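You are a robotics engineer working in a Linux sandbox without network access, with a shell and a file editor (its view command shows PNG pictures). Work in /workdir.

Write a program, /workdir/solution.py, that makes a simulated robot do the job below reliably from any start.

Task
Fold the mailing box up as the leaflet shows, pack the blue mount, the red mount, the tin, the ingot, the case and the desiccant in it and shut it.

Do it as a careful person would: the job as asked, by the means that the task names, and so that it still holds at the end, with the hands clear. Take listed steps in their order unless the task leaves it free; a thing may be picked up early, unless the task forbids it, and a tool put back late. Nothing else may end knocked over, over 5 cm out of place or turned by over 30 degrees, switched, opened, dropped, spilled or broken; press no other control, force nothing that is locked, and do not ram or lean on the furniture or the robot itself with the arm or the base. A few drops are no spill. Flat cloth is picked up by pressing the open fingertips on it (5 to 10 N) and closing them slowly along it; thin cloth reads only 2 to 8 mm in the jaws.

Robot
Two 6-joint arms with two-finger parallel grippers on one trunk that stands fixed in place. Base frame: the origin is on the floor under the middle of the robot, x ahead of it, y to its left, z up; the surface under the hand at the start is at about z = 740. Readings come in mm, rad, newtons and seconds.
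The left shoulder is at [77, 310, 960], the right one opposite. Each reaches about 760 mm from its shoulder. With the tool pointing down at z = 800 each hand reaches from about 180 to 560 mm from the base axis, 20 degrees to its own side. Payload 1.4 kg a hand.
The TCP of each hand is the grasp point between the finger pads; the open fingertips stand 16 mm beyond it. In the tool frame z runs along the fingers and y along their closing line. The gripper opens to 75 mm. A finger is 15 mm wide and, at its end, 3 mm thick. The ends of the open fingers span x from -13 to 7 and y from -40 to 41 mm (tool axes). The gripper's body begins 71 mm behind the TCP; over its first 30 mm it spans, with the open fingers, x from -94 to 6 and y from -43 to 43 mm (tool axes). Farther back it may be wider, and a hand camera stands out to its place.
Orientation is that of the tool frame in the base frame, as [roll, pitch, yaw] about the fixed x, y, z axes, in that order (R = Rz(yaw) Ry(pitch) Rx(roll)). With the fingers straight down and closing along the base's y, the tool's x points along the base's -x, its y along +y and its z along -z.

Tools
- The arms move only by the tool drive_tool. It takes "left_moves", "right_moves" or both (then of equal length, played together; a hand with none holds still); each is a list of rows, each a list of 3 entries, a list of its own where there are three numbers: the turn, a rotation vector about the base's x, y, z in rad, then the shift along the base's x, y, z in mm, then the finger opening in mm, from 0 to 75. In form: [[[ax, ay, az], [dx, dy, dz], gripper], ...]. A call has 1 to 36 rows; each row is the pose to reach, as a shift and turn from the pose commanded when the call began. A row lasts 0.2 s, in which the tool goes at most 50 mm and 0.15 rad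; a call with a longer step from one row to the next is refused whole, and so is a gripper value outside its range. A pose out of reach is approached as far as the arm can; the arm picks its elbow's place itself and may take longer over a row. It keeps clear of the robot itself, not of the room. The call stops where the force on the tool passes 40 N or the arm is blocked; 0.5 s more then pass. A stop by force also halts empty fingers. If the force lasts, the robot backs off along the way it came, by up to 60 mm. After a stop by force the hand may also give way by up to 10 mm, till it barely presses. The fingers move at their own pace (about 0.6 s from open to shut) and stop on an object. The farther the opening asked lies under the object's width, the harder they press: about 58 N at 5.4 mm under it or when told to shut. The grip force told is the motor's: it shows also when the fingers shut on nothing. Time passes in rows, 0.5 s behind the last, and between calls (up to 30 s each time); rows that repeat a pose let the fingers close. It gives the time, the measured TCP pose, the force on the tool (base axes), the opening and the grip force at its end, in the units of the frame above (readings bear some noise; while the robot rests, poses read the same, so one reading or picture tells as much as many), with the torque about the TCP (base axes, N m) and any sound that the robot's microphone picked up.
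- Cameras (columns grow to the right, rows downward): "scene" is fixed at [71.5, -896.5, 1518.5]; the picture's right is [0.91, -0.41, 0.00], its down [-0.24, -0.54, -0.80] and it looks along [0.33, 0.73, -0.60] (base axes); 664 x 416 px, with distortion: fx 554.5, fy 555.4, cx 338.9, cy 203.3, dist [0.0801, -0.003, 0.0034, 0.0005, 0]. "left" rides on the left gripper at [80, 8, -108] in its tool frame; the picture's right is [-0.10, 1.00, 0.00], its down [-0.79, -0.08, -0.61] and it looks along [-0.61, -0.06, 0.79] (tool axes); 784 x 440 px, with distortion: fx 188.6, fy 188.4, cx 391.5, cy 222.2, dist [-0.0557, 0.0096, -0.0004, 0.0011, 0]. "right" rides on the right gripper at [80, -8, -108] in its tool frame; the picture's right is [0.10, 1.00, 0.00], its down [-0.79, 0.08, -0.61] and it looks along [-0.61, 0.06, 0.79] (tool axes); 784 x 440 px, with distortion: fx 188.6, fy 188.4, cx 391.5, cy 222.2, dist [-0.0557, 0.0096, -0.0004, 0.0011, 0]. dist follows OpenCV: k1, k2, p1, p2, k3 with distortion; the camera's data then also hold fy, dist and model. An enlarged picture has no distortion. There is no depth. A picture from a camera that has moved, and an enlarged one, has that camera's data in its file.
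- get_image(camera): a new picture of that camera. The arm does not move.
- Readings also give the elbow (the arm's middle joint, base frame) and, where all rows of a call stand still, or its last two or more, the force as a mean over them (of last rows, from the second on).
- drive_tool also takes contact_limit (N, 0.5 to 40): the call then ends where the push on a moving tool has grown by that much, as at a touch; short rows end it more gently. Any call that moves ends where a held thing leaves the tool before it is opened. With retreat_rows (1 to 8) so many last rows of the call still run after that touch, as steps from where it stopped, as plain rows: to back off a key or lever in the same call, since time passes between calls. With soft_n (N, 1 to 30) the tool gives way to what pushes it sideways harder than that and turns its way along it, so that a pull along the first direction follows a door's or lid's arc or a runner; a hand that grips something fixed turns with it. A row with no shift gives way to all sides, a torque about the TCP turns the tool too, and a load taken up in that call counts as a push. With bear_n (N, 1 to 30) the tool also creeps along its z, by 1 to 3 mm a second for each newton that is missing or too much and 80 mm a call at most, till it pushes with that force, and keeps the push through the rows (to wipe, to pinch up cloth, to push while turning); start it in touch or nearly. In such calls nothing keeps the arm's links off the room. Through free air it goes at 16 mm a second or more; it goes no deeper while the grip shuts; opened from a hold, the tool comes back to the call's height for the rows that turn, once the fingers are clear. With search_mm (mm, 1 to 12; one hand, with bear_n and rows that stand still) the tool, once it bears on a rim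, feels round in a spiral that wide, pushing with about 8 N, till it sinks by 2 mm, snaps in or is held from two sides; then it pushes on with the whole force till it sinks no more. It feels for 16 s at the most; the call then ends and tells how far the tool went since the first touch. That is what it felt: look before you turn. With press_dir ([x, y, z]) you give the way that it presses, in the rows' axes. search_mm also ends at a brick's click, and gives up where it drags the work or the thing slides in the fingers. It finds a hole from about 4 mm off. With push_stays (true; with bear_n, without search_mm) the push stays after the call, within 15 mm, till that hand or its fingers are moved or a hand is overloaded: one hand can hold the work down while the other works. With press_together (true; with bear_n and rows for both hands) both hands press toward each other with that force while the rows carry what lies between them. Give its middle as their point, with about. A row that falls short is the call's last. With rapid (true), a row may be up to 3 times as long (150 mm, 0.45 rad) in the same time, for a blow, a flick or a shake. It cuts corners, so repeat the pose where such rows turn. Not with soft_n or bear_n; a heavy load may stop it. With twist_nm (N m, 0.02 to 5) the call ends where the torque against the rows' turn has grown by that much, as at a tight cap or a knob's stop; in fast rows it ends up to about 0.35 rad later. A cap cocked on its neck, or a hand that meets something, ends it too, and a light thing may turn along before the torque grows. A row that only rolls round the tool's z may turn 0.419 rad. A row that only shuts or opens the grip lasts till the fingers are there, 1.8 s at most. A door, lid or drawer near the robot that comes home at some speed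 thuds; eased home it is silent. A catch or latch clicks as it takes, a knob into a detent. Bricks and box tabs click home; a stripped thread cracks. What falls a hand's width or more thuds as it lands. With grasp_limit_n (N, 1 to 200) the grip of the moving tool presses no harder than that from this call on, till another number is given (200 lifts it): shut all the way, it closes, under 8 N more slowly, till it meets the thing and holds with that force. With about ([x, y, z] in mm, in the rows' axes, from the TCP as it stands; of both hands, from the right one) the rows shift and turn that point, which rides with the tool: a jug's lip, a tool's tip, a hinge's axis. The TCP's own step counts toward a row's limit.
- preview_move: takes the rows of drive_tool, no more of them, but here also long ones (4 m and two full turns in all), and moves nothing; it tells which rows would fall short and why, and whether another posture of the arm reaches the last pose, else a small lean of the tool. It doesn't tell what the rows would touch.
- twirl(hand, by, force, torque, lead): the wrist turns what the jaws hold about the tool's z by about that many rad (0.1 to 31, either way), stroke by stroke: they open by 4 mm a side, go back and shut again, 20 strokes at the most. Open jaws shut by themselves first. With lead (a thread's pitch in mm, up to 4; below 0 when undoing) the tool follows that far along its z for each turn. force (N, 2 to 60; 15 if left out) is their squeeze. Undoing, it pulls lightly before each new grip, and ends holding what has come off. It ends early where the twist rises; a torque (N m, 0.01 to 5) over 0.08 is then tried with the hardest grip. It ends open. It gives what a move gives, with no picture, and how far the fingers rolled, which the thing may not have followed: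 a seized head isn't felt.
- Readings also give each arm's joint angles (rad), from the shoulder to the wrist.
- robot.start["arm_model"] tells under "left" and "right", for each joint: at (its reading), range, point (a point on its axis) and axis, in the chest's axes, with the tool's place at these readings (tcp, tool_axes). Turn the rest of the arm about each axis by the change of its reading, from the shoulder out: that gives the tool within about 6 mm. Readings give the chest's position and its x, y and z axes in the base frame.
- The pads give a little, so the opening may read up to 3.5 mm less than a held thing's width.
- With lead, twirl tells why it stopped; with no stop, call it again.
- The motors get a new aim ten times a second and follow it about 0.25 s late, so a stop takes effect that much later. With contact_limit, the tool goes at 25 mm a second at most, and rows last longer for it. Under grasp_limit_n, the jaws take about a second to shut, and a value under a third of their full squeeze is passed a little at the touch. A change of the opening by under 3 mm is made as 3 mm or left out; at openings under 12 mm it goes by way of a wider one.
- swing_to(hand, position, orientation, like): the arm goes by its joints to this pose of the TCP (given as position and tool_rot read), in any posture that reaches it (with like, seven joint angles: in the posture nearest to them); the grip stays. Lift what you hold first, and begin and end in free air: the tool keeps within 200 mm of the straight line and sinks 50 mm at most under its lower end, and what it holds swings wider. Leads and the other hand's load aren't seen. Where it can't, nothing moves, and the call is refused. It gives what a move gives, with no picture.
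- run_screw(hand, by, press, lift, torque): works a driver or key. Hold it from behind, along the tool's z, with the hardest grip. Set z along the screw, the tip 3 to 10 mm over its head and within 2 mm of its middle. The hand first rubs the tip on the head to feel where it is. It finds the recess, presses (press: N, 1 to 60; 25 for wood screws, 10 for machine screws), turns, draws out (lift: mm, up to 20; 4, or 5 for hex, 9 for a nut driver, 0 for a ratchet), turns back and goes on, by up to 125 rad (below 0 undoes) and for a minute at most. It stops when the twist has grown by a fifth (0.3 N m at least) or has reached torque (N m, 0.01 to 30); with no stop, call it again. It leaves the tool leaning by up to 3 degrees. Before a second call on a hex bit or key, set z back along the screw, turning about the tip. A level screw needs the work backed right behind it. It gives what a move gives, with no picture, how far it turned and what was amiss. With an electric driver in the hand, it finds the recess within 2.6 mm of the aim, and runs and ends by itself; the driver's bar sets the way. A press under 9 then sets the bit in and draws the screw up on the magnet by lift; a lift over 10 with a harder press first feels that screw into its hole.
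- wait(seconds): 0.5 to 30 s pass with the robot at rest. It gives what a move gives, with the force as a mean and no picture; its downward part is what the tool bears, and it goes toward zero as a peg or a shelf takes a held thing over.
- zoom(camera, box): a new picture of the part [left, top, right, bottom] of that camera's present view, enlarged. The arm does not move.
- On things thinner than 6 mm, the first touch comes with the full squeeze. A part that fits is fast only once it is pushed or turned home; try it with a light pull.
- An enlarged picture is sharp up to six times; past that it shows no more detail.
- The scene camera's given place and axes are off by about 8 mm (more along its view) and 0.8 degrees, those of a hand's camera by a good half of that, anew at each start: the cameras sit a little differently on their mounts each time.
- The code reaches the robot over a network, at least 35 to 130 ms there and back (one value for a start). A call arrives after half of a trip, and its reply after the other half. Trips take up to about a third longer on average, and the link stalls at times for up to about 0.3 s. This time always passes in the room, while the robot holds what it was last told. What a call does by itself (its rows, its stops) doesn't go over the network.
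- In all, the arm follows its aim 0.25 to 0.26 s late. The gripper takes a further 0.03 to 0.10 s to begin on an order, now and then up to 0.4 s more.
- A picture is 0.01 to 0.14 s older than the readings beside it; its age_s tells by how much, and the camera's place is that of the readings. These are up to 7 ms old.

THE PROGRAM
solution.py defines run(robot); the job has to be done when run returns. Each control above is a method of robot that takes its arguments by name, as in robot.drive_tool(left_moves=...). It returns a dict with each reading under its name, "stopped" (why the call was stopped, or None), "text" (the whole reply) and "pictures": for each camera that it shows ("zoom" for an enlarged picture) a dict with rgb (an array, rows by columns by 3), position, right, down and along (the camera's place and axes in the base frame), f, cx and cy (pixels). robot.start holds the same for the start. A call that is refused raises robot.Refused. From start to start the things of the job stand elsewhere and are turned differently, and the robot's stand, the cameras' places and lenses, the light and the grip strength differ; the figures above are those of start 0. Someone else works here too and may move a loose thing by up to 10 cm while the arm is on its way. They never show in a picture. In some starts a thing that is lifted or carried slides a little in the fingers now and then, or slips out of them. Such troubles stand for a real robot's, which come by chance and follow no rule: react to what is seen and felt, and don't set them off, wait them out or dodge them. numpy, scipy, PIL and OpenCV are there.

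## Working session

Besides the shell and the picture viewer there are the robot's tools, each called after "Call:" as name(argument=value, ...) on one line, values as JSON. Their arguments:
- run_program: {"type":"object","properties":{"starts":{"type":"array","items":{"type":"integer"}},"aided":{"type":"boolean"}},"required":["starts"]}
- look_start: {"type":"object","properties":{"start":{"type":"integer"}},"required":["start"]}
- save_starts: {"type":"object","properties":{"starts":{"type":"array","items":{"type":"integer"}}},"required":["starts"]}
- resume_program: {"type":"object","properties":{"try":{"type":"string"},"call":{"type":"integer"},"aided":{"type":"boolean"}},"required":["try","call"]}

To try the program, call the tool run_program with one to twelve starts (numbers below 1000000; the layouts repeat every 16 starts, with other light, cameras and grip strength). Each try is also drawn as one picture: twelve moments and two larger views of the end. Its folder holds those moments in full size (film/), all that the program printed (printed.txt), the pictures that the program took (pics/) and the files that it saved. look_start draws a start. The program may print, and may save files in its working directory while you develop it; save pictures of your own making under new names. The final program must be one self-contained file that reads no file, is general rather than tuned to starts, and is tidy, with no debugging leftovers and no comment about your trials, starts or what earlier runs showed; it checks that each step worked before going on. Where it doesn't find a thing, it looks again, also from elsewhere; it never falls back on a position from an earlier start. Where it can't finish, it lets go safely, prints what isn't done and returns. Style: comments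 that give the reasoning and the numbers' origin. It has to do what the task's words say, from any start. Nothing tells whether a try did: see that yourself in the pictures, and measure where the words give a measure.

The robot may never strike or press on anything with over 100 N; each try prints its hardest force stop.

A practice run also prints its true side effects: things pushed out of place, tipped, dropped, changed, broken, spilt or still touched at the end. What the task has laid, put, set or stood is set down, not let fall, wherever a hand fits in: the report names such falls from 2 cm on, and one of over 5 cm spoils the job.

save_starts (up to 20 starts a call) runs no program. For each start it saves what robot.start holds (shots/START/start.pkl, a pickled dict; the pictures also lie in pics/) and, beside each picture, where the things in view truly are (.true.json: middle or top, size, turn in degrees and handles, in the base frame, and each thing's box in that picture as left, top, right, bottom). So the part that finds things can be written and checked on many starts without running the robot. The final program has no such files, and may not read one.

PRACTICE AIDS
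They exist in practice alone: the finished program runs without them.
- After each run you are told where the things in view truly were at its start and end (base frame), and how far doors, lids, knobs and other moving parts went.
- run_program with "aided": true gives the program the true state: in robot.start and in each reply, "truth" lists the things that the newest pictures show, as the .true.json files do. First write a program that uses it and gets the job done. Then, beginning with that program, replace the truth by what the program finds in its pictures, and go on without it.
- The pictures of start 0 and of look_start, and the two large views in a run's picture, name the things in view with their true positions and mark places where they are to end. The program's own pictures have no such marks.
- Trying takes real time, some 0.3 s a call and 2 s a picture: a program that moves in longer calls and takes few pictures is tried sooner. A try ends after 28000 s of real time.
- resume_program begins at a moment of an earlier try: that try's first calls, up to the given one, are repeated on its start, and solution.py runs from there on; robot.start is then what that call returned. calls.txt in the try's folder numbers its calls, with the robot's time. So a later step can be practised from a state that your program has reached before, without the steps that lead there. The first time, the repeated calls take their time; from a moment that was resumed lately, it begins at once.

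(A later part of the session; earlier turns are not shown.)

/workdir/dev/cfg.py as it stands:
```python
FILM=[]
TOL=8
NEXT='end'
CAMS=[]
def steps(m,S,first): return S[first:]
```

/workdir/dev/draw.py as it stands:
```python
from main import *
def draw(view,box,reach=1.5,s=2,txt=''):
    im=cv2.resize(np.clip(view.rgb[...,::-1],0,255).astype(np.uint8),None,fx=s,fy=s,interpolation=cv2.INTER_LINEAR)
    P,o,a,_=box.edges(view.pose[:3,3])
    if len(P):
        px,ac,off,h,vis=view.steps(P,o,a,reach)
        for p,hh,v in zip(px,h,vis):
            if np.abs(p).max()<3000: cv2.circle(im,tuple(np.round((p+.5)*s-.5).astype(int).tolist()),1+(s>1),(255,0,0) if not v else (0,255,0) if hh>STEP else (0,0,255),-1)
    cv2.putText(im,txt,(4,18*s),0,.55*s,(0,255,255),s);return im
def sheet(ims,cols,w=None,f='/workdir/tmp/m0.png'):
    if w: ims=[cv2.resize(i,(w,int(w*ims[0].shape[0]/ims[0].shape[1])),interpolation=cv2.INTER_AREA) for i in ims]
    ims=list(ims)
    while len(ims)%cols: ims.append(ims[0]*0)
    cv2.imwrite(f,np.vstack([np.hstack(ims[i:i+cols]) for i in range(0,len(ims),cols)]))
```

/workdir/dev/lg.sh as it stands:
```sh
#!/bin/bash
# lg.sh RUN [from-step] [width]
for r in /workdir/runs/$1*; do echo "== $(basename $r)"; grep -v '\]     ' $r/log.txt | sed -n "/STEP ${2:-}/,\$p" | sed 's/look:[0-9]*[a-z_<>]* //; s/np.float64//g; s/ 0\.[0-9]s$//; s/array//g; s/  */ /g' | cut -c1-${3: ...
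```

```bash
cd /workdir && cat src/h_steps.py; cat dev/exp.py
```

```text
# ---------------------------------------------------------------- the leaflet's steps

def lack(job):
    """The shift that the flat blank needs for the left hand to work on its far side."""
    x, y, _ = apply(job.box.pose, (120, 10, 0))
    goal = np.clip(y, 90, 330)
    reach = job.left.points[0, 0] + np.sqrt(445 ** 2 - (goal - job.left.points[0, 1]) ** 2)
    return np.array([np.clip(x, 420, min(reach, job.far - 55)) - x, goal - y, 0])


def fold_far_side(job):
    def act():
        if job.box.angles['far side'] < 58 and np.linalg.norm(lack(job)) > 16:
            drag(job, lack(job) + 10 * unit(lack(job)))
        else:
            stand_up(job, 'far', 20, 0, -1, job.spot(370, 187), job.spot(410, 187))

    job.look()
    repeat(job, 'the far side is not up', ['far side'], lambda: job.box.angles['far side'] > 76, act, 14)


def fold_near_side(job):
    def act():
        bring(job, job.spot(420, 187), 25, 12)
        stand_up(job, 'near', -40, 30, 1, job.spot(385, 160, 27), job.spot(380, 166))

    repeat(job, 'the near side is not up', ['near side'], lambda: job.box.angles['near side'] > 76, act, 10)


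def fold_front_ears(job):
    for side, u, holder in (('near', 60, upright(180, 45, -85)), ('far', -60, upright(155, 45, -100))):
        def act():
            bring(job, job.spot(380, 166), 20, 6)
            hold(job, job.right, (u, -165), holder, 8)
            turn_ear(job, side, 'front')
            unhold(job, job.right)

        name = side + ' front ear'
        repeat(job, f'the {name} is not folded', [name], lambda: job.box.angles[name] > 74, act)


def crease_front_wall(job):
    """Tips the tray over the front wall, which then stands off the table far enough for a finger."""
    def act():
        held = grab(job, 'near side', -35, 22, 32, 1)
        carry(job, held, job.spot(400, 170))
        tip_tray(job, 'front wall', held, 55)
        job.box.angles['front wall'] = spring_back(55)
        carry(job, held, job.spot(400, 135))
        release(job, job.left, held)

    repeat(job, 'the front wall is not creased', ['front wall'], lambda: job.box.angles['front wall'] > 19, act)


def astride(v, z, lean, opening, which=1):
    """The right hand with its fingers in line with v, and the leading (1) or trailing one at a place."""
    return put(turn(Y, -8) @ upright(180, lean, -90), (0, v, z), finger(which * opening / 2))


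def roll_front_wall(job):
    """One finger lifts the wall, bends its end over the ears and leads that down inside.

    It keeps near the free edge: on a short lever it would push the wall so hard that the ears
    swing in under the inner wall. The other finger comes down outside, so that closing the two
    lays the plies together.
    """
    rig, arm = job.rig, job.right

    def touch(wall, top, inner, out):
        """The v and z of a fingertip that lies on the inner wall's back, `out` from its crease."""
        M = folded('inner wall', {'front wall': wall, 'wall top': top, 'inner wall': inner})
        return apply(M, (0, -141.3 - out, 0))[1:] - (2.5 * max(sin(wall + top + inner), 0), 0)

    def follow(way, mm):  # v, z, lean, opening, and the push along v and z
        rig.move(arm, [astride(*row[:4]) for row in way], [row[3] for row in way],
                 [np.array([0, *row[4:]]) for row in way], finger(way[-1][3] / 2), mm=mm, rad=0.05, rest=2)

    wall, top = job.box.angles['front wall'], max(job.box.angles['wall top'], 0)
    way = [(*touch(wall - 8 + t * (96 - wall), top + 5 * t, top / 6 + 4 * t, 22 + 9 * t),
            30 - 22 * t, 4 + 42 * t, 3 * t, 0) for t in np.linspace(0, 1, 5)]
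    job.approach(arm, astride(way[0][0] - 45, way[0][1], 30, 4), 4)
    follow(way, 10)
    for angle in (12, 25, 42, 60, 78):  # round the wall's top
        if angle > top:
            follow([(*touch(91, angle, 11, 31), 5, 46, 5 * cos(angle + 18), -5.5 * sin(angle + 18))], 6)
    for v, z, *push in ((-50, 43, -0.5, -7), (-52, 36, -0.5, -11), (-57, 28, 0, -13), (-62, 18, 0, -11)):
        follow([(v, z, 0, v + 94, *push)], 6)
        if rig.tip(arm)[2] < 15:
            break
    if rig.tip(arm)[2] > 27:
        raise Failed('the inner wall does not go down')
    rig.move(arm, astride(-83, 6, 0, 0), [8], -6 * Z, mm=3, rest=2)
    rig.move(arm, [astride(-83, z, 0, 0) for z in (6, 20)], 26, mm=8)


def seat_tabs(job):
    """Squeezes the plies together, which brings the tabs over the slots, and strokes them in."""
    rig, arm = job.rig, job.right
    rig.move(arm, [astride(-83, 20, 0, 0)] * 2, [13, 0], rest=2, grasp_limit_n=20)
    rig.move(arm, [astride(-83, z, 0, 0) for z in (19, 7)], push=-10 * Z, mm=3, rest=2, grasp_limit_n=6)
    rig.grip(arm, 25, grasp_limit_n=200)
    rig.move(arm, astride(-83, 80, 0, 0))


def press_wall_top(job, u):
    """Presses the inner wall's tabs into the floor's slots."""
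    rig, arm, top = job.rig, job.right, put(upright(270, 8, -130), (u, -82, 52))
    job.approach(arm, shift(0, 0, 10) @ top, 50)
    rig.move(arm, [top] * 3, push=[-3 * Z, -10 * Z, -20 * Z], mm=8, rest=2)
    rig.move(arm, [top, shift(0, 0, 35) @ top], push=[-2 * Z, None])


def fold_front_wall(job):
    rig = job.rig

    def act():
        if job.box.angles['front wall'] < 80:
            bring(job, job.spot(400, 135), 20, 6)
            hold(job, job.left, (0, 60), upright(175, 36, 90), 18)
            try:
                roll_front_wall(job)
            except Failed:
                job.box.angles.update({'front wall': 48, 'wall top': 50, 'inner wall': 8})
                raise
            job.box.angles.update({'front wall': 90, 'wall top': 81, 'inner wall': 99, 'near side': 89,
                                   'far side': 89, 'near front ear': 90, 'far front ear': 90})
            seat_tabs(job)
            unhold(job, job.left)
            job.rest(job.left)
        else:
            job.rest(job.left)
            job.approach(job.right, astride(-83, 65, 0, 0), 30)
            rig.move(job.right, astride(-83, 20, 0, 0), mm=15)
            seat_tabs(job)
        for u in (0, -50, 50):  # the middle, then each of the two tabs
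            if rig.heard.count('click') < 2:
                press_wall_top(job, u)

    rig.heard = ''
    repeat(job, 'the front wall has not clicked home', ['front wall'],
           lambda: 'click' in rig.heard and job.box.angles['front wall'] > 80, act, 6)


def fold_back_ears(job):
    """The right hand stands against the front wall, so that the tray can't turn with the ear."""
    rig, stopper = job.rig, put(upright(270, 45, -95), (0, -94.5, 18))
    for side in ('near', 'far'):
        def act():
            bring(job, job.spot(400, 135), 20, 6)
            job.approach(job.right, shift(0, -20, 0) @ stopper, 70)
            rig.move(job.right, stopper, mm=8)
            turn_ear(job, side, 'back')
            rig.move(job.right, shift(0, -25, 7) @ stopper)

        name = side + ' back ear'
        repeat(job, f'the {name} is not folded', [name], lambda: job.box.angles[name] > 74, act)


def fold_back_wall(job):
    """The wall stays up by a third of the way, and holds the lid off the table."""
    def act():
        bring(job, job.spot(400, 135), 20, 6)
        held = grab(job, 'near side', 35, 24, -18, 1)
        carry(job, held, job.spot(400, 95, 10))
        tip_tray(job, 'back wall', held, 84)
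        job.box.angles['back wall'] = 30
        carry(job, held, job.spot(405, 70))
        release(job, job.left, held)

    repeat(job, 'the back wall is not folded', ['back wall'], lambda: job.box.angles['back wall'] > 20, act)


def fold_wings(job):
    """The wrist's range takes a wing half of the way; a second grip takes it past square."""
    ways = {'near wing': ((job.spot(405, 70), (48, 28, 65, -1), 0, 105), (job.spot(405, 40, 13), (48, 28, 68, 1), 80, 157)),
            'far wing': ((job.spot(405, 40, 13), (48, 28, 90, -1), 0, 98), (job.spot(405, 40, 13), (35, 22, 40, 1), 75, 157))}
    for name, (start, finish) in ways.items():
        def act():
            place, *way = start if job.box.angles[name] < 40 else finish
            bring(job, place, 15, 4)
            bend(job, name, *way)

        repeat(job, f'the {name} is not folded', ['back wall', name], lambda: job.box.angles[name] > 86, act, 6)


def fold_flap(job):
    """The flap is only folded square: it is its spring that holds the lid shut."""
    def act():
        bring(job, job.spot(405, 40, 13), 25, 14)
        bend(job, 'flap', (0, 17, -15, -1), 0, 94)

    repeat(job, 'the flap is not folded', ['back wall', 'flap'], lambda: job.box.angles['flap'] > 40, act)


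def inside(job, item):
    """Whether an item stands where neither the walls nor the lid's wings and flap will meet it."""
    rim = np.c_[item.outline()[0], np.zeros(36)]
    u, v, _ = apply(inv(job.box.pose) @ item.pose, rim).T
    return np.abs(u).max() < 89 and v.min() > -66 and v.max() < 80


def pack_item(job, item):
    """Brings an item to its slot, by way of a handier place if it can't be taken well for that."""
    def best(choices):
        return max(((plan_grasp(job, item, goals)[0], goals) for goals in choices), key=lambda pair: pair[0])

    u, v, yaw = item.slot
    parked = False
    for _ in range(8):
        slot = job.box.pose @ rigid(turn(Z, yaw), (u, v, CARD))
        merit, goals = best([alike(item, slot)])
        barred = grid(MAP_X, MAP_Y, TABLE)[..., 1] > job.box.pose[1, 3] - 175
        other, places = best([[], *parking(job, item, barred)]) if merit < (-5 if parked else 9) else (-np.inf, [])
        if other > merit + 4:
            parked = transfer(job, item, places)
            if not parked:
                survey(job)
            continue
        if transfer(job, item, goals):
            pose, quality = item.match(job.look(arm=job.right), *slot[:2, 3], CARD)
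            say('PLACED', item.name, apply(inv(job.box.pose), pose[:3, 3]), quality, merit)
            item.pose = pose
            item.packed = quality > 0.4 and inside(job, item)
            if item.packed:
                return
        survey(job)
    raise Failed(f'the {item.name} is not packed')


def pack(job):
    bring(job, job.spot(403, 45), 20, 7)
    job.look(arm=job.right)
    for item in job.items:
        if not item.packed:
            pack_item(job, item)


def sweep_lid(job):
    """The left hand brings the lid over, and holds it with the flap well above the front wall.

    While the lid is steep, the fingertip keeps to one spot of it: sliding, it would drag the box.
    """
    rig, wall, lid = job.rig, job.box.angles['back wall'], job.box.angles['lid']

    def behind(wall, lid, opening=75, out=139):
        lean = np.interp(wall + lid, [30, 90, 135, 155], [35, 20, 14, 35])
        place = apply(folded('lid', {'back wall': wall, 'lid': lid}), (0, 134.3 + out, 0))
        return put(turn(Y, -15) @ upright(180, lean, 90), place, finger(opening / 2))

    # The push would shift the box, so the right hand stands against its front wall.
    stopper = astride(-91.5, 25, 45, 0)
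    job.approach(job.right, shift(0, -25, 5) @ stopper, 0)
    rig.move(job.right, stopper, mm=8)
    job.approach(job.left, behind(wall, lid) @ shift(0, 18, -65), 75)
    way = [behind(a, lid) for a in np.linspace(wall, 90, 7)]
    rig.move(job.left, [way[0] @ shift(0, 18, 0)] + way, mm=22)
    rig.move(job.left, [behind(88, a) for a in np.linspace(lid, max(lid, 50), 7)[1:]], push=-Z, mm=22)
    rig.move(job.left, [behind(88, 60, 50, 120), behind(88, 67, 0, 100)], [50, 0], -Z, finger(0), mm=8)
    job.box.angles.update({'back wall': 88, 'lid': 67})


def tuck_flap(job):
    """A fingertip folds the flap under and draws it down; the pad's friction is ample for that.

    The other finger hovers over the lid, which it would hold down if the first one slid.
    """
    rig, arm, trailing = job.rig, job.right, finger(-37.5)

    def on_flap(lid, flap, out, lean):
        _, v, z = apply(folded('flap', {'back wall': 88, 'lid': lid, 'flap': flap}), (0, 297.6 + out, 0))
        return astride(v, z, lean, 75, -1)

    rig.move(arm, [astride(-140, 55, 45, 0), astride(-160, 140, 45, 0)], mm=25)
    rig.move(arm, [shift(0, -10, 25) @ on_flap(67, 53, 16, 38), shift(0, 0, 9) @ on_flap(67, 53, 16, 38)], 75,
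             point=trailing, mm=15)
    rig.steer(arm, shift(0, 0, 6) @ on_flap(67, 53, 16, 38))
    rig.steer(arm, shift(0, 0, -2) @ on_flap(70, 56, 16, 38))
    say('IS', rig.tip(arm, trailing))
    # The left hand's shut fingers, set on the table, bear the push from behind.
    brace = put(turn(Y, -8) @ upright(180, 14, 90), (0, 95, 0))
    rig.move(job.left, [shift(0, 20, 20) @ rig.where(job.left), shift(0, 25, 95) @ brace, shift(0, 15, 12) @ brace,
                        shift(0, 0, 5) @ brace], mm=25)
    rig.steer(job.left, shift(0, 0, 4) @ brace)
    rig.move(job.left, brace, push=-12 * Z, mm=5)
    way = ((70, 58, 16, 18, 0.5), (70, 72, 18, 18, 2.5), (71, 88, 20, 18, 4), (73, 102, 21, 17, 5))
    rig.move(arm, [on_flap(*row[:4]) for row in way], push=[row[4] * Y - 1.5 * Z for row in way], point=trailing, mm=5)
    say('IS', rig.tip(arm, trailing))
    # The flap's edge, some 14 mm under the fingertip, has to pass the inner wall at v = -78.
    for v, z in ((-63, 75), (-64, 66), (-65, 58), (-67, 49)):
        rig.steer(arm, astride(v, z, 15, 75, -1))
        say('IS', rig.tip(arm, trailing))
    rig.move(arm, [astride(-1, 63, 8, 75), astride(-12, 58, 1, 75)], push=[Y - 3 * Z, -3 * Z], point=finger(37.5), mm=5)
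    say('IS', rig.tip(arm, trailing))
    press_lid(job)
    rig.move(job.left, [brace, shift(0, 20, 20) @ brace], mm=15)


def press_lid(job):
    """Presses the lid home. On a flap that is outside, it stops 12 mm higher."""
    rig, arm, leading = job.rig, job.right, finger(37.5)
    rig.move(arm, [astride(-45, z, -6, 75) for z in (52, 50)], push=[-2 * Z, -4 * Z], point=leading, mm=6, rest=2)
    say('PRESS', rig.tip(arm, leading))
    if rig.tip(arm, leading)[2] > 56:
        raise Failed('the lid does not go home')
    rig.wait(6)
    rig.move(arm, shift(0, 0, 30) @ rig.where(arm), mm=8)
    job.box.angles.update({'back wall': 88, 'lid': 92, 'flap': 86, 'near wing': 90, 'far wing': 90,
                           'near back ear': 90, 'far back ear': 90})


def shut(job):
    def lid():
        """180 when the lid lies level; the flap is inside from 166 on."""
        return job.box.angles['back wall'] + job.box.angles['lid']

    def act():
        try:
            if lid() > 166:
                job.rest(job.left)
                job.approach(job.right, astride(-45, 95, -6, 75), 75)
                press_lid(job)
            else:
                sweep_lid(job)
                tuck_flap(job)
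        except Failed:
            job.box.angles.update({'back wall': 65, 'lid': 48})  # where it springs back to
            raise

    job.look('back wall', 'lid')
    repeat(job, 'the lid is not shut', ['back wall', 'lid'], lambda: lid() > 172, act, 5)
"""dev harness: logs, checkpoints, truth comparison"""
import sys,os,glob,pickle,time,traceback,inspect
import main
from main import *
from draw import draw
np.set_printoptions(precision=1,suppress=True,linewidth=200)
import cfg
LOG=open('log.txt','w');FULL=open('full.txt','w');N=[0];T={};NOW={};TM=[0]
def say(*a): print(f'[{N[0]} {TM[0]:.0f}s]',*a,file=LOG,flush=True)
main.say=say
def who():
    f=sys._getframe(2);o=[]
    while f and len(o)<2:
        if f.f_code.co_filename.endswith(('main.py','cfg.py')) and f.f_code.co_name not in('call','play','move','swing','grip','steer','view','wait','travel','approach','rise','clamp','<listcomp>'): o.append(f.f_code.co_name+(f':{f.f_lineno}' if not o else ''))
        f=f.f_back
    return '<'.join(o)
TRUE={n:'mailing box '+n.replace('near','left').replace('far','right').replace('wing','lid wing').replace('flap','lid flap') for n in HINGES}
_call=Rig.call
def call(s,name,**k):
    try: r=_call(s,name,**k)
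    except Failed: N[0]+=1;raise
    print(N[0]+1,name,np.round(s.left.command[:3,3],1),np.round(s.right.command[:3,3],1),np.degrees(s.left.aim+s.left.bias),r['text'] if name!='get_image' else '',file=FULL,flush=True);N[0]+=1;TM[0]=r.get('t',TM[0])
    if 'truth' in r and r.get('pictures'):
        for t in r['truth']: T[t['name']]=t;NOW[t['name']]=t
    if name=='drive_tool':
        a=s.left if 'left_moves' in k else s.right
        ex=[l for l in r['text'].split('\n') if not l.startswith(('t:','left_','right_','chest','left joints','right joints'))]
        say('   ',who(),a.name[0],'tip',s.tip(a),'lag',s.tip(a)-apply(inv(s.frame)@a.pose(a.aim),TIP),'o',a.width,'F',r[a.name+'_contact_force'],'m',round(a.margin(a.joints)),r['stopped'] or '',*[e[:200] for e in ex])
        if cfg.FILM and any(w in who() for w in cfg.FILM): film(s)
    return r
Rig.call=call
SC={}
def film(s,p=(0,0,20),w=110):
    if not SC: return
    v=SC['v'];c=v.project(apply(s.frame,p)[None])[0][0];c=np.clip(c,[w,w*.62],[663-w,415-w*.62])
    r=s.robot.zoom(camera='scene',box=[int(x) for x in(c[0]-w,c[1]-w*.62,c[0]+w,c[1]+w*.62)]);N[0]+=1
    t={t['name']:t for t in r.get('truth',[])}
    for c in getattr(cfg,'CAMS',[]):
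        t.update({t['name']:t for t in s.robot.get_image(camera=c).get('truth',[])});N[0]+=1
    b=t.get('mailing box',{})
    say('      film',{''.join(w[0] for w in n.split()):t[m]['now'] for n,m in TRUE.items() if m in t and abs(t[m]['now'])>1},b.get('centre'),b.get('yaw'))
_track=main.track
def track(views,box,hinges):
    d=pickle.dumps(([(v.picture,v.pose) for v in views],box.pose,dict(box.angles),hinges,dict(NOW)))
    t0=time.process_time();p0=box.place;ok=_track(views,box,hinges);b=NOW.get('mailing box')
    err={n:(round(box.angles[n]),NOW[m]['now']) for n,m in TRUE.items() if m in NOW and (n in hinges or abs(box.angles[n]-NOW[m]['now'])>3)}
    e=box.place-[*b['centre'][:2],b['yaw']] if b else np.zeros(3)
    say('LOOK',who(),ok,box.place,'moved',box.place-p0,'err',e,'ev',np.array(evidence(views,box)),err or {n:round(box.angles[n]) for n in hinges},f'{time.process_time()-t0:.1f}s')
    os.makedirs('looks',exist_ok=True);open(f'looks/{N[0]:04d}.pkl','wb').write(d);NOW.clear()
    return ok
main.track=track
_vi=View.__init__
def vi(s,p,pose): _vi(s,p,pose);s.picture=p
View.__init__=vi
def wrapf(name,after):
    f=getattr(main,name)
    def g(*a,**k):
        r=f(*a,**k);after(r,*a,**k);return r
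    setattr(main,name,g)
wrapf('fit_arm',lambda r,arm,box,s,d,n,f=None: f is not None and say('FIT',arm.name,r,arm.errors,box.place))
wrapf('measure_room',lambda r,job,v: say('ROOM',job.near,job.far,job.leaflet_end,job.offset))
def itemerr(job): return [(i.name[:4],i.pose[:2,3]-T[i.name]['centre'][:2] if i.name in T else i.pose[:2,3],*([] if i.round or i.name not in T else [round(wrap(heading(i.pose[:3,0])-T[i.name]['yaw'],180))])) for i in job.items if i.pose is not None]
wrapf('survey',lambda r,job: say('SURVEY',*itemerr(job)))
wrapf('spy',lambda r,job,item,t: say('SPY',r,[e for e in itemerr(job) if e[0]==item.name[:4]]))
wrapf('transfer',lambda r,job,item,g: say('TRANSFER',item.name,r,item.pose[:3,3]))
_lg=Job.let_go
def lg(s): say('LETGO');film(s.rig);_lg(s)
Job.let_go=lg
wrapf('fork',lambda r,job,n,*a: say('FORK',n,job.w,round(job.box.angles[n])))
def fi(s,*a):
    Exception.__init__(s,*a);f=sys._getframe(1);o=[]
    while f and len(o)<5: o.append(f'{f.f_code.co_name}:{f.f_lineno}');f=f.f_back
    say('RAISE',str(a[0]).replace('stopped in ','')[:190],*o[1:])
Failed.__init__=fi
Arm.unsure=False
def key(r): return f"{r['t']:.1f}_{r['left_position'][0]:.0f}_{r['right_position'][1]:.0f}"
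def run(robot):
    first=0
    if robot.start['t']==0:
        job=Job(robot);p=robot.start['pictures']['scene'];SC['v']=View(p,camera_pose(p));SC['v'].picture=None
    else:
        c=[pickle.load(open(f,'rb')) for f in glob.glob('/workdir/runs/*/ck_*.pkl') if abs(float(f.split('_')[-1][:-4])-robot.start['t'])<cfg.TOL]
        d=min(c,key=lambda d:np.abs(d[0].left.reading[:3,3]-robot.start['left_position']).sum()+np.abs(d[0].right.reading[:3,3]-robot.start['right_position']).sum()+abs(d[5]-robot.start['t']))
        job,name,N[0],sc,t,TM[0]=d;SC.update(sc);T.update(t);job.rig.robot=robot;first=[s.__name__ for s in STEPS].index(name) if name!='end' else len(STEPS)
        for it,new in zip(job.items,make_items()): it.slot=new.slot
    steps=cfg.steps(main,STEPS,first)
    try:
        for i,step in enumerate(steps+[None]):
            name=step.__name__ if step else (STEPS[STEPS.index(steps[-1])+1].__name__ if steps[-1] in STEPS[:-1] else cfg.NEXT)
            job.rig.robot=None;pickle.dump((job,name,N[0],SC,T,TM[0]),open(f'ck_{name}_{N[0]}_{TM[0]:.1f}.pkl','wb'));job.rig.robot=robot
            say('STEP',name,f'cpu {time.process_time():.0f}')
            if step: do(job,step)
        say('DONE')
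    except Exception as e:
        say('FAILED',repr(e),*traceback.format_tb(e.__traceback__)[-4:] if not isinstance(e,Failed) else [f.name+':'+str(f.lineno) for f in traceback.extract_tb(e.__traceback__)]);film(job.rig)
```

```bash
cd /workdir && bash dev/lg.sh 090_start113 pack 230; bash dev/lg.sh 090_start114 clear_way 230
```

```text
== 090_start113
[592 1048s] STEP pack cpu 40
[606 1067s] LOOK True [408.1 45.3 1.1] moved [5.1 0.3 1.1] err [ 4.1 -3.7 0.1] ev [289.1 304. ] {'near back ear': (76, 83.9), 'far back ear': (87, 83.8)}
[613 1079s] LOOK True [407.2 46.4 0.8] moved [-1. 1.1 -0.4] err [ 3.2 -2.6 -0.2] ev [313.2 378. ] {'flap': (120, 52.6), 'near back ear': (76, 83.9), 'far back ear': (87, 83.8)}
[618 1094s] SPY True [('blue', ([2., 1.]))]
[628 1108s] TRANSFER blue mount True [ 376. -342. 740.]
[634 1121s] SPY True [('blue', ([-1., -1.]))]
[645 1137s] TRANSFER blue mount True [458.6 91.1 743. ]
[652 1144s] LOOK True [406. 46.5 0.8] moved [-1.2 0. 0.1] err [ 3. -1.5 -0.2] ev [294.5 354. ] {'flap': (120, 52.6), 'near back ear': (76, 83.9), 'far back ear': (87, 83.8)}
[652 1144s] PLACED blue mount [58.3 47.8 3. ] 0.8308243915952486 12.899714883372837
[657 1154s] SPY True [('red ', ([-1., 1.]))]
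[668 1171s] TRANSFER red mount True [405.3 90.5 743. ]
[675 1180s] LOOK True [406.3 46.4 0.8] moved [ 0.3 -0.1 -0. ] err [ 3.3 -1.6 -0.2] ev [288.7 342. ] {'flap': (120, 52.6), 'near back ear': (76, 83.9)}
[675 1180s] PLACED red mount [-2.5 32.1 3. ] 0.9270343780517578 16.19993034892793
[680 1188s] SPY True [('tin', ([2., 0.]))]
[691 1208s] TRANSFER tin True [353.7 87.7 743. ]
[698 1216s] LOOK True [406.4 46. 0.8] moved [ 0.1 -0.4 0. ] err [ 3.4 -2. -0.2] ev [278.4 330. ] {'flap': (120, 52.6), 'near back ear': (76, 83.9)}
[698 1216s] PLACED tin [-49.1 40.3 3. ] 0.5527939069069038 12.851717426178874
[703 1223s] SPY True [('ingo', ([ 2., -2.]), 0)]
[711 1234s] RAISE a pose is out of the right arm's reach transfer:1212 g:58 pack_item:1731 pack:1747
[712 1235s] RAISE row 1 (right hand): the force on the tool passed its limit at 40 N (the readings are from after the stop); the commanded pose is now the measured one grip:338 transfer:1217 g:58 pack_item:1731
[712 1235s] LETGO
[716 1239s] RAISE row 4 (right hand): the force on the tool passed its limit at 40 N (the readings are from after the stop); the commanded pose is now the measured one move:327 let_go:882 lg:67 do:1856
[724 1248s] LOOK True [406.9 46.2 0.9] moved [0.5 0.2 0.2] err [ 1.9 -2.8 -0.1] ev [285.7 331. ] {'flap': (120, 52.5), 'near back ear': (76, 83.9)}
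[749 1281s] SURVEY ('blue', ([ 0.6, -1.9])) ('red ', ([ 1.3, -1.5])) ('tin', ([ 1.7, -1.3])) ('ingo', ([ 0., -4.]), 1) ('case', ([ 1., -1.]), -1) ('desi', ([ 1., -1.]))
[749 1281s] SPY False [('ingo', ([ 0., -4.]), 1)]
[749 1281s] TRANSFER ingot False [445. 5. 740.]
[767 1309s] SURVEY ('blue', ([ 0.6, -1.9])) ('red ', ([ 1.3, -1.5])) ('tin', ([ 1.7, -1.3])) ('ingo', ([ 0., -4.]), 1) ('case', ([ 0., -2.]), -1) ('desi', ([ 1., -2.]))
[792 1344s] SURVEY ('blue', ([ 0.6, -1.9])) ('red ', ([ 1.3, -1.5])) ('tin', ([ 1.7, -1.3])) ('ingo', ([ 0., -4.]), 1) ('case', ([ 1., -1.]), -1) ('desi', ([ 1., -2.]))
[794 1348s] SPY True [('ingo', ([ 0., -4.]), 1)]
[805 1365s] TRANSFER ingot True [459.3 21.1 743. ]
[812 1372s] LOOK True [406.9 46.3 1.1] moved [0.1 0.1 0.2] err [ 1.9 -2.7 0.1] ev [271.4 339. ] {'back wall': (25, 28.8), 'flap': (120, 52.5), 'near back ear': (76, 83.9)}
[812 1372s] PLACED ingot [ 40.8 -29. 3. ] 0.7956340577867296 14.561676912006096
[817 1380s] SPY True [('case', ([ 1., -1.]), -1)]
[827 1395s] TRANSFER case True [ 376. -243. 740.]
[833 1401s] SPY True [('case', ([ 1., -1.]), -1)]
[837 1409s] RAISE row 3 (right hand): the held thing left the tool; the commanded pose is now the measured one move:327 transfer:1203 g:58 pack_item:1727
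[839 1411s] TRANSFER case False [ 376. -243. 740.]
[859 1436s] SURVEY ('blue', ([ 0.6, -1.9])) ('red ', ([ 1.3, -1.5])) ('tin', ([ 1.7, -1.3])) ('ingo', ([-0.7, -0.9]), 5) ('case', ([ 0., -2.]), 1) ('desi', ([ 0., -3.]))
[864 1445s] SPY True [('case', ([ 0., -1.]), 1)]
[874 1457s] TRANSFER case True [ 370. -246. 740.]
[880 1463s] SPY True [('case', ([ 0., -2.]), 0)]
[890 1475s] TRANSFER case True [ 370. -246. 740.]
[896 1481s] SPY True [('case', ([ 0., -1.]), 0)]
[906 1493s] TRANSFER case True [ 370. -246. 740.]
[912 1499s] SPY True [('case', ([ 0., -1.]), 0)]
[922 1510s] TRANSFER case True [ 370. -246. 740.]
[928 1517s] SPY True [('case', ([ 1., -1.]), 0)]
[938 1528s] TRANSFER case True [ 370. -246. 740.]
[944 1535s] SPY True [('case', ([ 1., -1.]), 0)]
[954 1546s] TRANSFER case True [ 370. -246. 740.]
[954 1546s] RAISE the case is not packed pack:1747 do:1857 run:92 run:5
[954 1546s] FAILED Failed('the case is not packed') run:92 do:1857 pack:1747 pack_item:1739
== 090_start114
[78 110s] STEP clear_way cpu 7
[97 139s] SURVEY ('blue', ([ 7., -2.])) ('red ', ([ 6., -3.])) ('tin', ([7., 0.])) ('ingo', ([ 4., -2.]), -2) ('case', ([ 6., -5.]), -1) ('desi', ([ 7., -5.]))
[101 145s] SPY True [('blue', ([ 8., -2.]))]
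[111 157s] TRANSFER blue mount True [ 331. -153. 740.]
[134 190s] SURVEY ('blue', ([ 7., -2.])) ('red ', ([ 6., -5.])) ('tin', ([ 7., -1.])) ('ingo', ([ 4., -2.]), 2) ('case', ([ 6., -6.]), -1) ('desi', ([ 7., -5.]))
[135 194s] SPY True [('case', ([ 6., -5.]), -1)]
[145 207s] TRANSFER case True [ 499. -237. 740.]
[149 213s] SPY True [('desi', ([13., -1.]))]
[152 218s] RAISE row 2 (right hand): the force on the tool passed its limit at 40 N (the readings are from after the stop); the commanded pose is now the measured one grip:338 transfer:1197 g:58 clear_way:1268
[154 220s] RAISE row 3 (right hand): the force on the tool passed its limit at 40 N (the readings are from after the stop); the commanded pose is now the measured one move:327 transfer:1218 g:58 clear_way:1268
[154 220s] LETGO
[158 223s] RAISE row 4 (right hand): the force on the tool passed its limit at 40 N (the readings are from after the stop); the commanded pose is now the measured one move:327 let_go:882 lg:67 do:1856
[196 270s] RAISE the desiccant is not to be found g:58 clear_way:1253 do:1857 run:92
[196 270s] FAILED Failed('the desiccant is not to be found') run:92 do:1857 clear_way:1253 g:58 survey:1114
```

```bash
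cd /workdir && bash dev/lg.sh 090_start117 fold_far 230; bash dev/lg.sh 090_start118 fold_back_wall 230;  bash dev/lg.sh 090_start120 fold_back_wall 230
```

```text
== 090_start117
[154 249s] STEP fold_far_side cpu 40
[160 257s] LOOK True [389.8 233.7 15.9] moved [ 0.5 -0.2 0.1] err [ 9.8 -6.3 -0.1] ev [334. 337.] {}
[169 279s] FORK far side (60.0, 56.6, -3.5, 0, 56.6) 14
[175 285s] LOOK True [389.7 234.4 15.6] moved [-0. 0.7 -0.2] err [ 9.7 -5.6 -0.4] ev [321.9 324. ] {'far side': (14, 12.4)}
[184 307s] FORK far side (66.5, 58.9, -1, 18, 44.1) 28
[190 313s] LOOK True [373.8 230.2 14.2] moved [-16. -4.2 -1.4] err [ 8.8 -5.8 -0.8] ev [297.1 301. ] {'far side': (23, 21.8)}
[199 335s] FORK far side (67.6, 56.6, -1, 10, 54.0) 37
[205 341s] LOOK True [368.1 230. 14. ] moved [-5.7 -0.2 -0.3] err [ 9.1 -5. -0. ] ev [293.3 294. ] {'far side': (31, 28.9)}
[209 347s] RAISE no card is in the fingers scoop:1417 stand_up:1440 act:1528 repeat:1297
[209 347s] LETGO
[223 365s] LOOK True [367.5 230.7 14.2] moved [-0.6 0.7 0.2] err [ 8.5 -4.3 0.2] ev [712.7 718. ] {'far side': (30, 28.9)}
[227 372s] RAISE no card is in the fingers scoop:1417 stand_up:1440 act:1528 repeat:1297
[227 372s] LETGO
[241 389s] LOOK True [367.5 230.8 14.2] moved [-0. 0.1 -0. ] err [ 8.5 -4.2 0.2] ev [713.6 719. ] {'far side': (30, 28.9)}
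[245 397s] RAISE no card is in the fingers scoop:1417 stand_up:1440 act:1528 repeat:1297
[245 397s] LETGO
[259 414s] LOOK True [367.7 230.5 14.1] moved [ 0.2 -0.3 -0. ] err [ 8.7 -4.5 0.1] ev [718.4 722. ] {'far side': (30, 28.9)}
[263 422s] RAISE no card is in the fingers scoop:1417 stand_up:1440 act:1528 repeat:1297
[263 422s] LETGO
[277 439s] LOOK True [367.5 230.5 14.1] moved [-0.2 -0. 0. ] err [ 8.5 -4.5 0.1] ev [716. 721.] {'far side': (30, 28.9)}
[281 446s] RAISE no card is in the fingers scoop:1417 stand_up:1440 act:1528 repeat:1297
[281 446s] LETGO
[295 464s] LOOK True [367.4 230.5 14.2] moved [-0. 0. 0.] err [ 8.4 -4.5 0.2] ev [715.6 721. ] {'far side': (30, 28.9)}
[299 471s] RAISE no card is in the fingers scoop:1417 stand_up:1440 act:1528 repeat:1297
[299 471s] LETGO
[313 488s] LOOK True [367.5 230.6 14.2] moved [0.1 0.1 0. ] err [ 8.5 -4.4 0.2] ev [712.6 718. ] {'far side': (30, 28.9)}
[317 496s] RAISE no card is in the fingers scoop:1417 stand_up:1440 act:1528 repeat:1297
[317 496s] LETGO
[331 513s] LOOK True [367.6 230.7 14.2] moved [0.1 0.1 0. ] err [ 8.6 -4.3 0.2] ev [713.4 719. ] {'far side': (30, 28.9)}
[335 521s] RAISE no card is in the fingers scoop:1417 stand_up:1440 act:1528 repeat:1297
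[335 521s] LETGO
[349 538s] LOOK True [367.2 230.7 14.1] moved [-0.4 0. -0.1] err [ 8.2 -4.3 0.1] ev [712.4 717. ] {'far side': (30, 28.9)}
[353 546s] RAISE no card is in the fingers scoop:1417 stand_up:1440 act:1528 repeat:1297
[353 546s] LETGO
[367 563s] LOOK True [367.5 230.9 14.2] moved [0.3 0.3 0.1] err [ 8.5 -4.1 0.2] ev [719.9 725. ] {'far side': (30, 28.9)}
[371 571s] RAISE no card is in the fingers scoop:1417 stand_up:1440 act:1528 repeat:1297
[371 571s] LETGO
[385 588s] LOOK True [367.2 230.6 14.1] moved [-0.3 -0.3 -0. ] err [ 8.2 -4.4 0.1] ev [713.6 719. ] {'far side': (30, 28.9)}
[389 595s] RAISE no card is in the fingers scoop:1417 stand_up:1440 act:1528 repeat:1297
[389 595s] LETGO
[403 613s] LOOK True [367.8 230.5 14.1] moved [ 0.6 -0.2 0. ] err [ 8.8 -4.5 0.1] ev [714.2 718. ] {'far side': (30, 28.9)}
[403 613s] RAISE the far side is not up fold_far_side:1531 do:1854 run:92 run:5
[403 613s] LETGO
[410 620s] LOOK True [368.3 229.8 14. ] moved [ 0.5 -0.7 -0.1] err [ 9.3 -5.2 0. ] ev [311.7 313. ] {}
[414 626s] RAISE no card is in the fingers scoop:1417 stand_up:1440 act:1528 repeat:1297
[414 626s] LETGO
[428 644s] LOOK True [367.9 230.4 14.1] moved [-0.4 0.7 0.1] err [ 8.9 -4.6 0.1] ev [718.6 724. ] {'far side': (30, 28.9)}
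[432 651s] RAISE no card is in the fingers scoop:1417 stand_up:1440 act:1528 repeat:1297
[432 651s] LETGO
[446 668s] LOOK True [367.6 230.7 14.2] moved [-0.3 0.3 0. ] err [ 8.6 -4.3 0.2] ev [713.7 720. ] {'far side': (30, 28.9)}
[450 676s] RAISE no card is in the fingers scoop:1417 stand_up:1440 act:1528 repeat:1297
[450 676s] LETGO
[464 693s] LOOK True [367.5 230.7 14.2] moved [-0.1 0. -0. ] err [ 8.5 -4.3 0.2] ev [714.8 719. ] {'far side': (30, 28.9)}
[468 701s] RAISE no card is in the fingers scoop:1417 stand_up:1440 act:1528 repeat:1297
[468 701s] LETGO
[482 718s] LOOK True [367.6 230.7 14.2] moved [ 0.2 0. -0. ] err [ 8.6 -4.3 0.2] ev [711. 717.] {'far side': (30, 28.9)}
[486 725s] RAISE no card is in the fingers scoop:1417 stand_up:1440 act:1528 repeat:1297
[486 725s] LETGO
[500 743s] LOOK True [367.8 230.4 14.1] moved [ 0.1 -0.3 -0. ] err [ 8.8 -4.6 0.1] ev [717.1 722. ] {'far side': (30, 28.9)}
[504 750s] RAISE no card is in the fingers scoop:1417 stand_up:1440 act:1528 repeat:1297
[504 750s] LETGO
[518 767s] LOOK True [367.2 230.6 14.2] moved [-0.5 0.2 0.1] err [ 8.2 -4.4 0.2] ev [714.3 720. ] {'far side': (30, 28.9)}
[522 775s] RAISE no card is in the fingers scoop:1417 stand_up:1440 act:1528 repeat:1297
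[522 775s] LETGO
[536 792s] LOOK True [367.3 230.6 14.1] moved [ 0.1 -0. -0. ] err [ 8.3 -4.4 0.1] ev [712.9 718. ] {'far side': (30, 28.9)}
[540 800s] RAISE no card is in the fingers scoop:1417 stand_up:1440 act:1528 repeat:1297
[540 800s] LETGO
[554 817s] LOOK True [367.5 230.5 14.1] moved [ 0.2 -0. -0. ] err [ 8.5 -4.5 0.1] ev [722.4 727. ] {'far side': (30, 28.9)}
[558 824s] RAISE no card is in the fingers scoop:1417 stand_up:1440 act:1528 repeat:1297
[558 824s] LETGO
[572 842s] LOOK True [367.3 230.7 14.1] moved [-0.2 0.2 -0. ] err [ 8.3 -4.3 0.1] ev [714.4 719. ] {'far side': (30, 28.9)}
[576 849s] RAISE no card is in the fingers scoop:1417 stand_up:1440 act:1528 repeat:1297
[576 849s] LETGO
[590 867s] LOOK True [367.2 230.8 14.1] moved [-0.1 0.1 0. ] err [ 8.2 -4.2 0.1] ev [718.3 723. ] {'far side': (30, 28.9)}
[594 874s] RAISE no card is in the fingers scoop:1417 stand_up:1440 act:1528 repeat:1297
[594 874s] LETGO
[608 892s] LOOK True [367.4 230.5 14.1] moved [ 0.2 -0.2 -0. ] err [ 8.4 -4.5 0.1] ev [716.7 723. ] {'far side': (30, 28.9)}
[612 899s] RAISE no card is in the fingers scoop:1417 stand_up:1440 act:1528 repeat:1297
[612 899s] LETGO
[626 916s] LOOK True [367.6 230.4 14.1] moved [ 0.2 -0.2 0. ] err [ 8.6 -4.6 0.1] ev [711.4 718. ] {'far side': (30, 28.9)}
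[630 924s] RAISE no card is in the fingers scoop:1417 stand_up:1440 act:1528 repeat:1297
[630 924s] LETGO
[644 941s] LOOK True [367.7 230.5 14.2] moved [0.2 0.1 0. ] err [ 8.7 -4.5 0.2] ev [720.1 724. ] {'far side': (30, 28.9)}
[648 949s] RAISE no card is in the fingers scoop:1417 stand_up:1440 act:1528 repeat:1297
[648 949s] LETGO
[662 966s] LOOK True [367.1 230.3 14.1] moved [-0.6 -0.1 -0.1] err [ 8.1 -4.7 0.1] ev [722.5 727. ] {'far side': (30, 28.9)}
[662 966s] RAISE the far side is not up fold_far_side:1531 do:1857 run:92 run:5
[662 966s] FAILED Failed('the far side is not up') run:92 do:1857 fold_far_side:1531 repeat:1304
== 090_start118
[494 862s] STEP fold_back_wall cpu 29
[517 901s] LOOK True [412. 86.4 2.4] moved [ 7. 16.4 2.4] err [ 0. -2.6 0.4] ev [807.2 894. ] {'back wall': (25, 27.5), 'near back ear': (81, 86.2)} 2.3s
[517 901s] STEP fold_wings cpu 32
[531 921s] LOOK True [405.7 70.9 0.9] moved [0.7 0.9 0.9] err [ 1.7 -3.1 -0.1] ev [318.4 352. ] {'near back ear': (81, 86.1)}
[533 928s] RAISE left hand out of reach, approached as far as the arm can: row 2 (row 2: the arm would meet the robot's body; short by 6.0 mm and 0.0 rad) move:327 travel:870 approach:873 bend:1484
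[533 928s] LETGO
[551 950s] LOOK True [403.7 71. 0.7] moved [-2. 0.1 -0.3] err [-0.3 -3. -0.3] ev [736.7 817. ] {'back wall': (25, 27.5), 'near wing': (1, 0.6), 'near back ear': (81, 86.1)} 2.4s
[553 958s] RAISE left hand out of reach, approached as far as the arm can: row 2 (row 2: the arm would meet the robot's body; short by 5.0 mm and 0.0 rad) move:327 travel:870 approach:873 bend:1484
[553 958s] LETGO
[571 981s] LOOK True [403.5 71.1 0.6] moved [-0.2 0.2 -0. ] err [-0.5 -2.9 -0.4] ev [750.3 828. ] {'back wall': (25, 27.5), 'near wing': (2, 0.6), 'near back ear': (81, 86.1)} 2.4s
[573 989s] RAISE left hand out of reach, approached as far as the arm can: row 2 (row 2: the arm would meet the robot's body; short by 5.0 mm and 0.0 rad) move:327 travel:870 approach:873 bend:1484
[573 989s] LETGO
[591 1012s] LOOK True [404.1 71.3 0.7] moved [0.6 0.1 0.1] err [ 0.1 -2.7 -0.3] ev [753.1 826. ] {'back wall': (26, 27.5), 'near wing': (1, 0.6), 'near back ear': (81, 86.1)} 2.5s
[593 1020s] RAISE left hand out of reach, approached as far as the arm can: row 2 (row 2: the arm would meet the robot's body; short by 5.0 mm and 0.0 rad) move:327 travel:870 approach:873 bend:1484
[593 1020s] LETGO
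[611 1043s] LOOK True [403.8 71.7 0.7] moved [-0.3 0.4 0. ] err [-0.2 -2.3 -0.3] ev [759.9 824. ] {'back wall': (25, 27.5), 'near wing': (2, 0.6), 'near back ear': (81, 86.1)} 2.4s
[613 1051s] RAISE left hand out of reach, approached as far as the arm can: row 2 (row 2: the arm would meet the robot's body; short by 5.0 mm and 0.0 rad) move:327 travel:870 approach:873 bend:1484
[613 1051s] LETGO
[631 1074s] LOOK True [404. 71.3 0.7] moved [ 0.2 -0.4 0. ] err [ 0. -2.7 -0.3] ev [756. 817.] {'back wall': (25, 27.5), 'near wing': (1, 0.6), 'near back ear': (81, 86.1)} 2.4s
[633 1082s] RAISE left hand out of reach, approached as far as the arm can: row 2 (row 2: the arm would meet the robot's body; short by 6.0 mm and 0.0 rad) move:327 travel:870 approach:873 bend:1484
[633 1082s] LETGO
[651 1105s] LOOK True [403.4 71.2 0.6] moved [-0.6 -0.1 -0.1] err [-0.6 -2.8 -0.4] ev [755.7 809. ] {'back wall': (25, 27.5), 'near wing': (2, 0.6), 'near back ear': (81, 86.1)} 2.4s
[651 1105s] RAISE the near wing is not folded fold_wings:1695 do:1854 run:92 run:5
[651 1105s] LETGO
[654 1113s] RAISE left hand out of reach, approached as far as the arm can: row 2 (row 2: the arm would meet the robot's body; short by 5.0 mm and 0.0 rad) move:327 travel:870 approach:873 bend:1484
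[654 1113s] LETGO
[672 1135s] LOOK True [403.4 71.6 0.6] moved [-0. 0.4 0. ] err [-0.6 -2.4 -0.4] ev [711.8 768. ] {'back wall': (25, 27.5), 'near wing': (2, 0.6), 'near back ear': (81, 86.1)} 2.3s
[674 1144s] RAISE left hand out of reach, approached as far as the arm can: row 2 (row 2: the arm would meet the robot's body; short by 5.0 mm and 0.0 rad) move:327 travel:870 approach:873 bend:1484
[674 1144s] LETGO
[692 1166s] LOOK True [403.9 71.3 0.7] moved [ 0.5 -0.3 0. ] err [-0.1 -2.7 -0.3] ev [758.3 815. ] {'back wall': (25, 27.5), 'near wing': (1, 0.6), 'near back ear': (81, 86.1)} 2.3s
[694 1174s] RAISE left hand out of reach, approached as far as the arm can: row 2 (row 2: the arm would meet the robot's body; short by 5.0 mm and 0.0 rad) move:327 travel:870 approach:873 bend:1484
[694 1174s] LETGO
[712 1197s] LOOK True [403.8 71.4 0.7] moved [-0. 0.2 0. ] err [-0.2 -2.6 -0.3] ev [728.7 781. ] {'back wall': (25, 27.5), 'near wing': (2, 0.6), 'near back ear': (81, 86.1)} 2.4s
[714 1205s] RAISE left hand out of reach, approached as far as the arm can: row 2 (row 2: the arm would meet the robot's body; short by 5.0 mm and 0.0 rad) move:327 travel:870 approach:873 bend:1484
[714 1205s] LETGO
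[732 1228s] LOOK True [403.6 71.2 0.7] moved [-0.2 -0.3 -0. ] err [-0.4 -2.8 -0.3] ev [729.8 781. ] {'back wall': (25, 27.5), 'near wing': (2, 0.6), 'near front ear': (86, 89.6), 'near back ear': (81, 86.1)} 2.2s
[734 1236s] RAISE left hand out of reach, approached as far as the arm can: row 2 (row 2: the arm would meet the robot's body; short by 5.0 mm and 0.0 rad) move:327 travel:870 approach:873 bend:1484
[734 1236s] LETGO
[752 1258s] LOOK True [403.6 71.3 0.6] moved [-0. 0.1 -0.1] err [-0.4 -2.7 -0.4] ev [722.5 766. ] {'back wall': (25, 27.5), 'near wing': (2, 0.6), 'near front ear': (86, 89.6), 'near back ear': (81, 86.1), 'far front ear': (87, 89
[754 1266s] RAISE left hand out of reach, approached as far as the arm can: row 2 (row 2: the arm would meet the robot's body; short by 5.0 mm and 0.0 rad) move:327 travel:870 approach:873 bend:1484
[754 1266s] LETGO
[772 1289s] LOOK True [403.6 71. 0.6] moved [-0. -0.2 0. ] err [-0.4 -3. -0.4] ev [729.2 777. ] {'back wall': (25, 27.5), 'near wing': (2, 0.6), 'near front ear': (86, 89.6), 'near back ear': (81, 86.1), 'far front ear': (86, 89.6
[772 1289s] RAISE the near wing is not folded fold_wings:1695 do:1857 run:92 run:5
[772 1289s] FAILED Failed('the near wing is not folded') run:92 do:1857 fold_wings:1695 repeat:1304
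== 090_start120
[488 840s] STEP fold_back_wall cpu 26
[511 879s] LOOK True [408.6 75.9 1.4] moved [3.6 5.9 1.4] err [-15.4 0.9 0.4] ev [818.5 892. ] {'back wall': (32, 33.4), 'near back ear': (81, 86.3)} 2.1s
[511 879s] STEP fold_wings cpu 28
[514 888s] RAISE left hand out of reach, approached as far as the arm can: row 3 (row 3: the arm would meet the robot's body; short by 12.0 mm and 0.0 rad) move:327 bend:1485 act:1693 repeat:1297
[514 888s] LETGO
[532 911s] LOOK True [407.9 75.8 1.3] moved [-0.7 -0.1 -0.1] err [-16.1 0.8 0.3] ev [787.3 867. ] {'back wall': (32, 33.4), 'near wing': (0, 0.5), 'near back ear': (81, 86.3)} 2.6s
[535 920s] RAISE left hand out of reach, approached as far as the arm can: row 3 (row 3: the arm would meet the robot's body; short by 13.0 mm and 0.0 rad) move:327 bend:1485 act:1693 repeat:1297
[535 920s] LETGO
[553 942s] LOOK True [407.9 75.6 1.3] moved [ 0. -0.2 0. ] err [-16.1 0.6 0.3] ev [788.6 858. ] {'back wall': (32, 33.4), 'near wing': (0, 0.5), 'near back ear': (81, 86.3)} 2.5s
[556 951s] RAISE left hand out of reach, approached as far as the arm can: row 3 (row 3: the arm would meet the robot's body; short by 15.0 mm and 0.0 rad) move:327 bend:1485 act:1693 repeat:1297
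[556 951s] LETGO
[574 974s] LOOK True [407.8 76.1 1.3] moved [-0. 0.4 0. ] err [-16.2 1.1 0.3] ev [782.3 844. ] {'back wall': (31, 33.4), 'near wing': (1, 0.5), 'near back ear': (80, 86.3)} 2.5s
[577 982s] RAISE left hand out of reach, approached as far as the arm can: row 3 (row 3: the arm would meet the robot's body; short by 12.0 mm and 0.0 rad) move:327 bend:1485 act:1693 repeat:1297
[577 982s] LETGO
[595 1005s] LOOK True [407.8 76.1 1.3] moved [-0. 0. 0.] err [-16.2 1.1 0.3] ev [780.8 843. ] {'back wall': (31, 33.4), 'near wing': (0, 0.5), 'near back ear': (80, 86.3)} 2.4s
[598 1014s] RAISE left hand out of reach, approached as far as the arm can: row 3 (row 3: the arm would meet the robot's body; short by 12.0 mm and 0.0 rad) move:327 bend:1485 act:1693 repeat:1297
[598 1014s] LETGO
[616 1036s] LOOK True [407.8 75.8 1.3] moved [-0. -0.3 -0. ] err [-16.2 0.8 0.3] ev [772. 835.] {'back wall': (31, 33.4), 'near wing': (1, 0.5), 'near back ear': (80, 86.3)} 2.4s
[619 1045s] RAISE left hand out of reach, approached as far as the arm can: row 3 (row 3: the arm would meet the robot's body; short by 13.0 mm and 0.0 rad) move:327 bend:1485 act:1693 repeat:1297
[619 1045s] LETGO
[637 1067s] LOOK True [407.7 75.8 1.3] moved [-0.1 0. -0. ] err [-16.3 0.8 0.3] ev [777. 837.] {'back wall': (31, 33.4), 'near wing': (1, 0.5), 'near back ear': (80, 86.3)} 2.4s
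[637 1067s] RAISE the near wing is not folded fold_wings:1695 do:1854 run:92 run:5
[637 1067s] LETGO
[641 1076s] RAISE left hand out of reach, approached as far as the arm can: row 3 (row 3: the arm would meet the robot's body; short by 10.0 mm and 0.0 rad) move:327 bend:1485 act:1693 repeat:1297
[641 1076s] LETGO
[659 1099s] LOOK True [408. 75.8 1.4] moved [ 0.3 -0. 0. ] err [-16. 0.8 0.4] ev [775.7 837. ] {'back wall': (31, 33.4), 'near wing': (1, 0.5), 'near back ear': (80, 86.3)} 2.3s
[662 1108s] RAISE left hand out of reach, approached as far as the arm can: row 3 (row 3: the arm would meet the robot's body; short by 11.0 mm and 0.0 rad) move:327 bend:1485 act:1693 repeat:1297
[662 1108s] LETGO
[680 1130s] LOOK True [407.8 75.7 1.4] moved [-0.2 -0.1 0. ] err [-16.2 0.7 0.4] ev [773.6 835. ] {'back wall': (31, 33.4), 'near wing': (1, 0.5), 'near back ear': (80, 86.3)} 2.5s
[683 1139s] RAISE left hand out of reach, approached as far as the arm can: row 3 (row 3: the arm would meet the robot's body; short by 10.0 mm and 0.0 rad) move:327 bend:1485 act:1693 repeat:1297
[683 1139s] LETGO
[701 1161s] LOOK True [407.9 75.5 1.3] moved [ 0. -0.1 -0. ] err [-16.1 0.5 0.3] ev [761.8 826. ] {'back wall': (31, 33.4), 'near wing': (1, 0.5), 'near back ear': (80, 86.3)} 2.5s
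[704 1170s] RAISE left hand out of reach, approached as far as the arm can: row 3 (row 3: the arm would meet the robot's body; short by 10.0 mm and 0.0 rad) move:327 bend:1485 act:1693 repeat:1297
[704 1170s] LETGO
[722 1193s] LOOK True [407.4 75.3 1.3] moved [-0.4 -0.2 -0. ] err [-16.6 0.3 0.3] ev [770.8 830. ] {'back wall': (31, 33.4), 'near wing': (1, 0.5), 'near back ear': (80, 86.3)} 2.4s
[725 1202s] RAISE left hand out of reach, approached as far as the arm can: row 3 (row 3: the arm would meet the robot's body; short by 8.0 mm and 0.0 rad) move:327 bend:1485 act:1693 repeat:1297
[725 1202s] LETGO
[743 1224s] LOOK True [407.8 75.7 1.3] moved [0.4 0.4 0. ] err [-16.2 0.7 0.3] ev [772.3 831. ] {'back wall': (31, 33.4), 'near wing': (1, 0.5), 'near back ear': (79, 86.3)} 2.4s
[746 1233s] RAISE left hand out of reach, approached as far as the arm can: row 3 (row 3: the arm would meet the robot's body; short by 11.0 mm and 0.0 rad) move:327 bend:1485 act:1693 repeat:1297
[746 1233s] LETGO
[764 1255s] LOOK True [407.4 75.7 1.3] moved [-0.4 -0. -0.1] err [-16.6 0.7 0.3] ev [768.2 827. ] {'back wall': (31, 33.4), 'near wing': (1, 0.5), 'near front ear': (87, 89.6), 'near back ear': (79, 86.3)} 2.3s
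[764 1255s] RAISE the near wing is not folded fold_wings:1695 do:1857 run:92 run:5
[764 1255s] FAILED Failed('the near wing is not folded') run:92 do:1857 fold_wings:1695 repeat:1304
```

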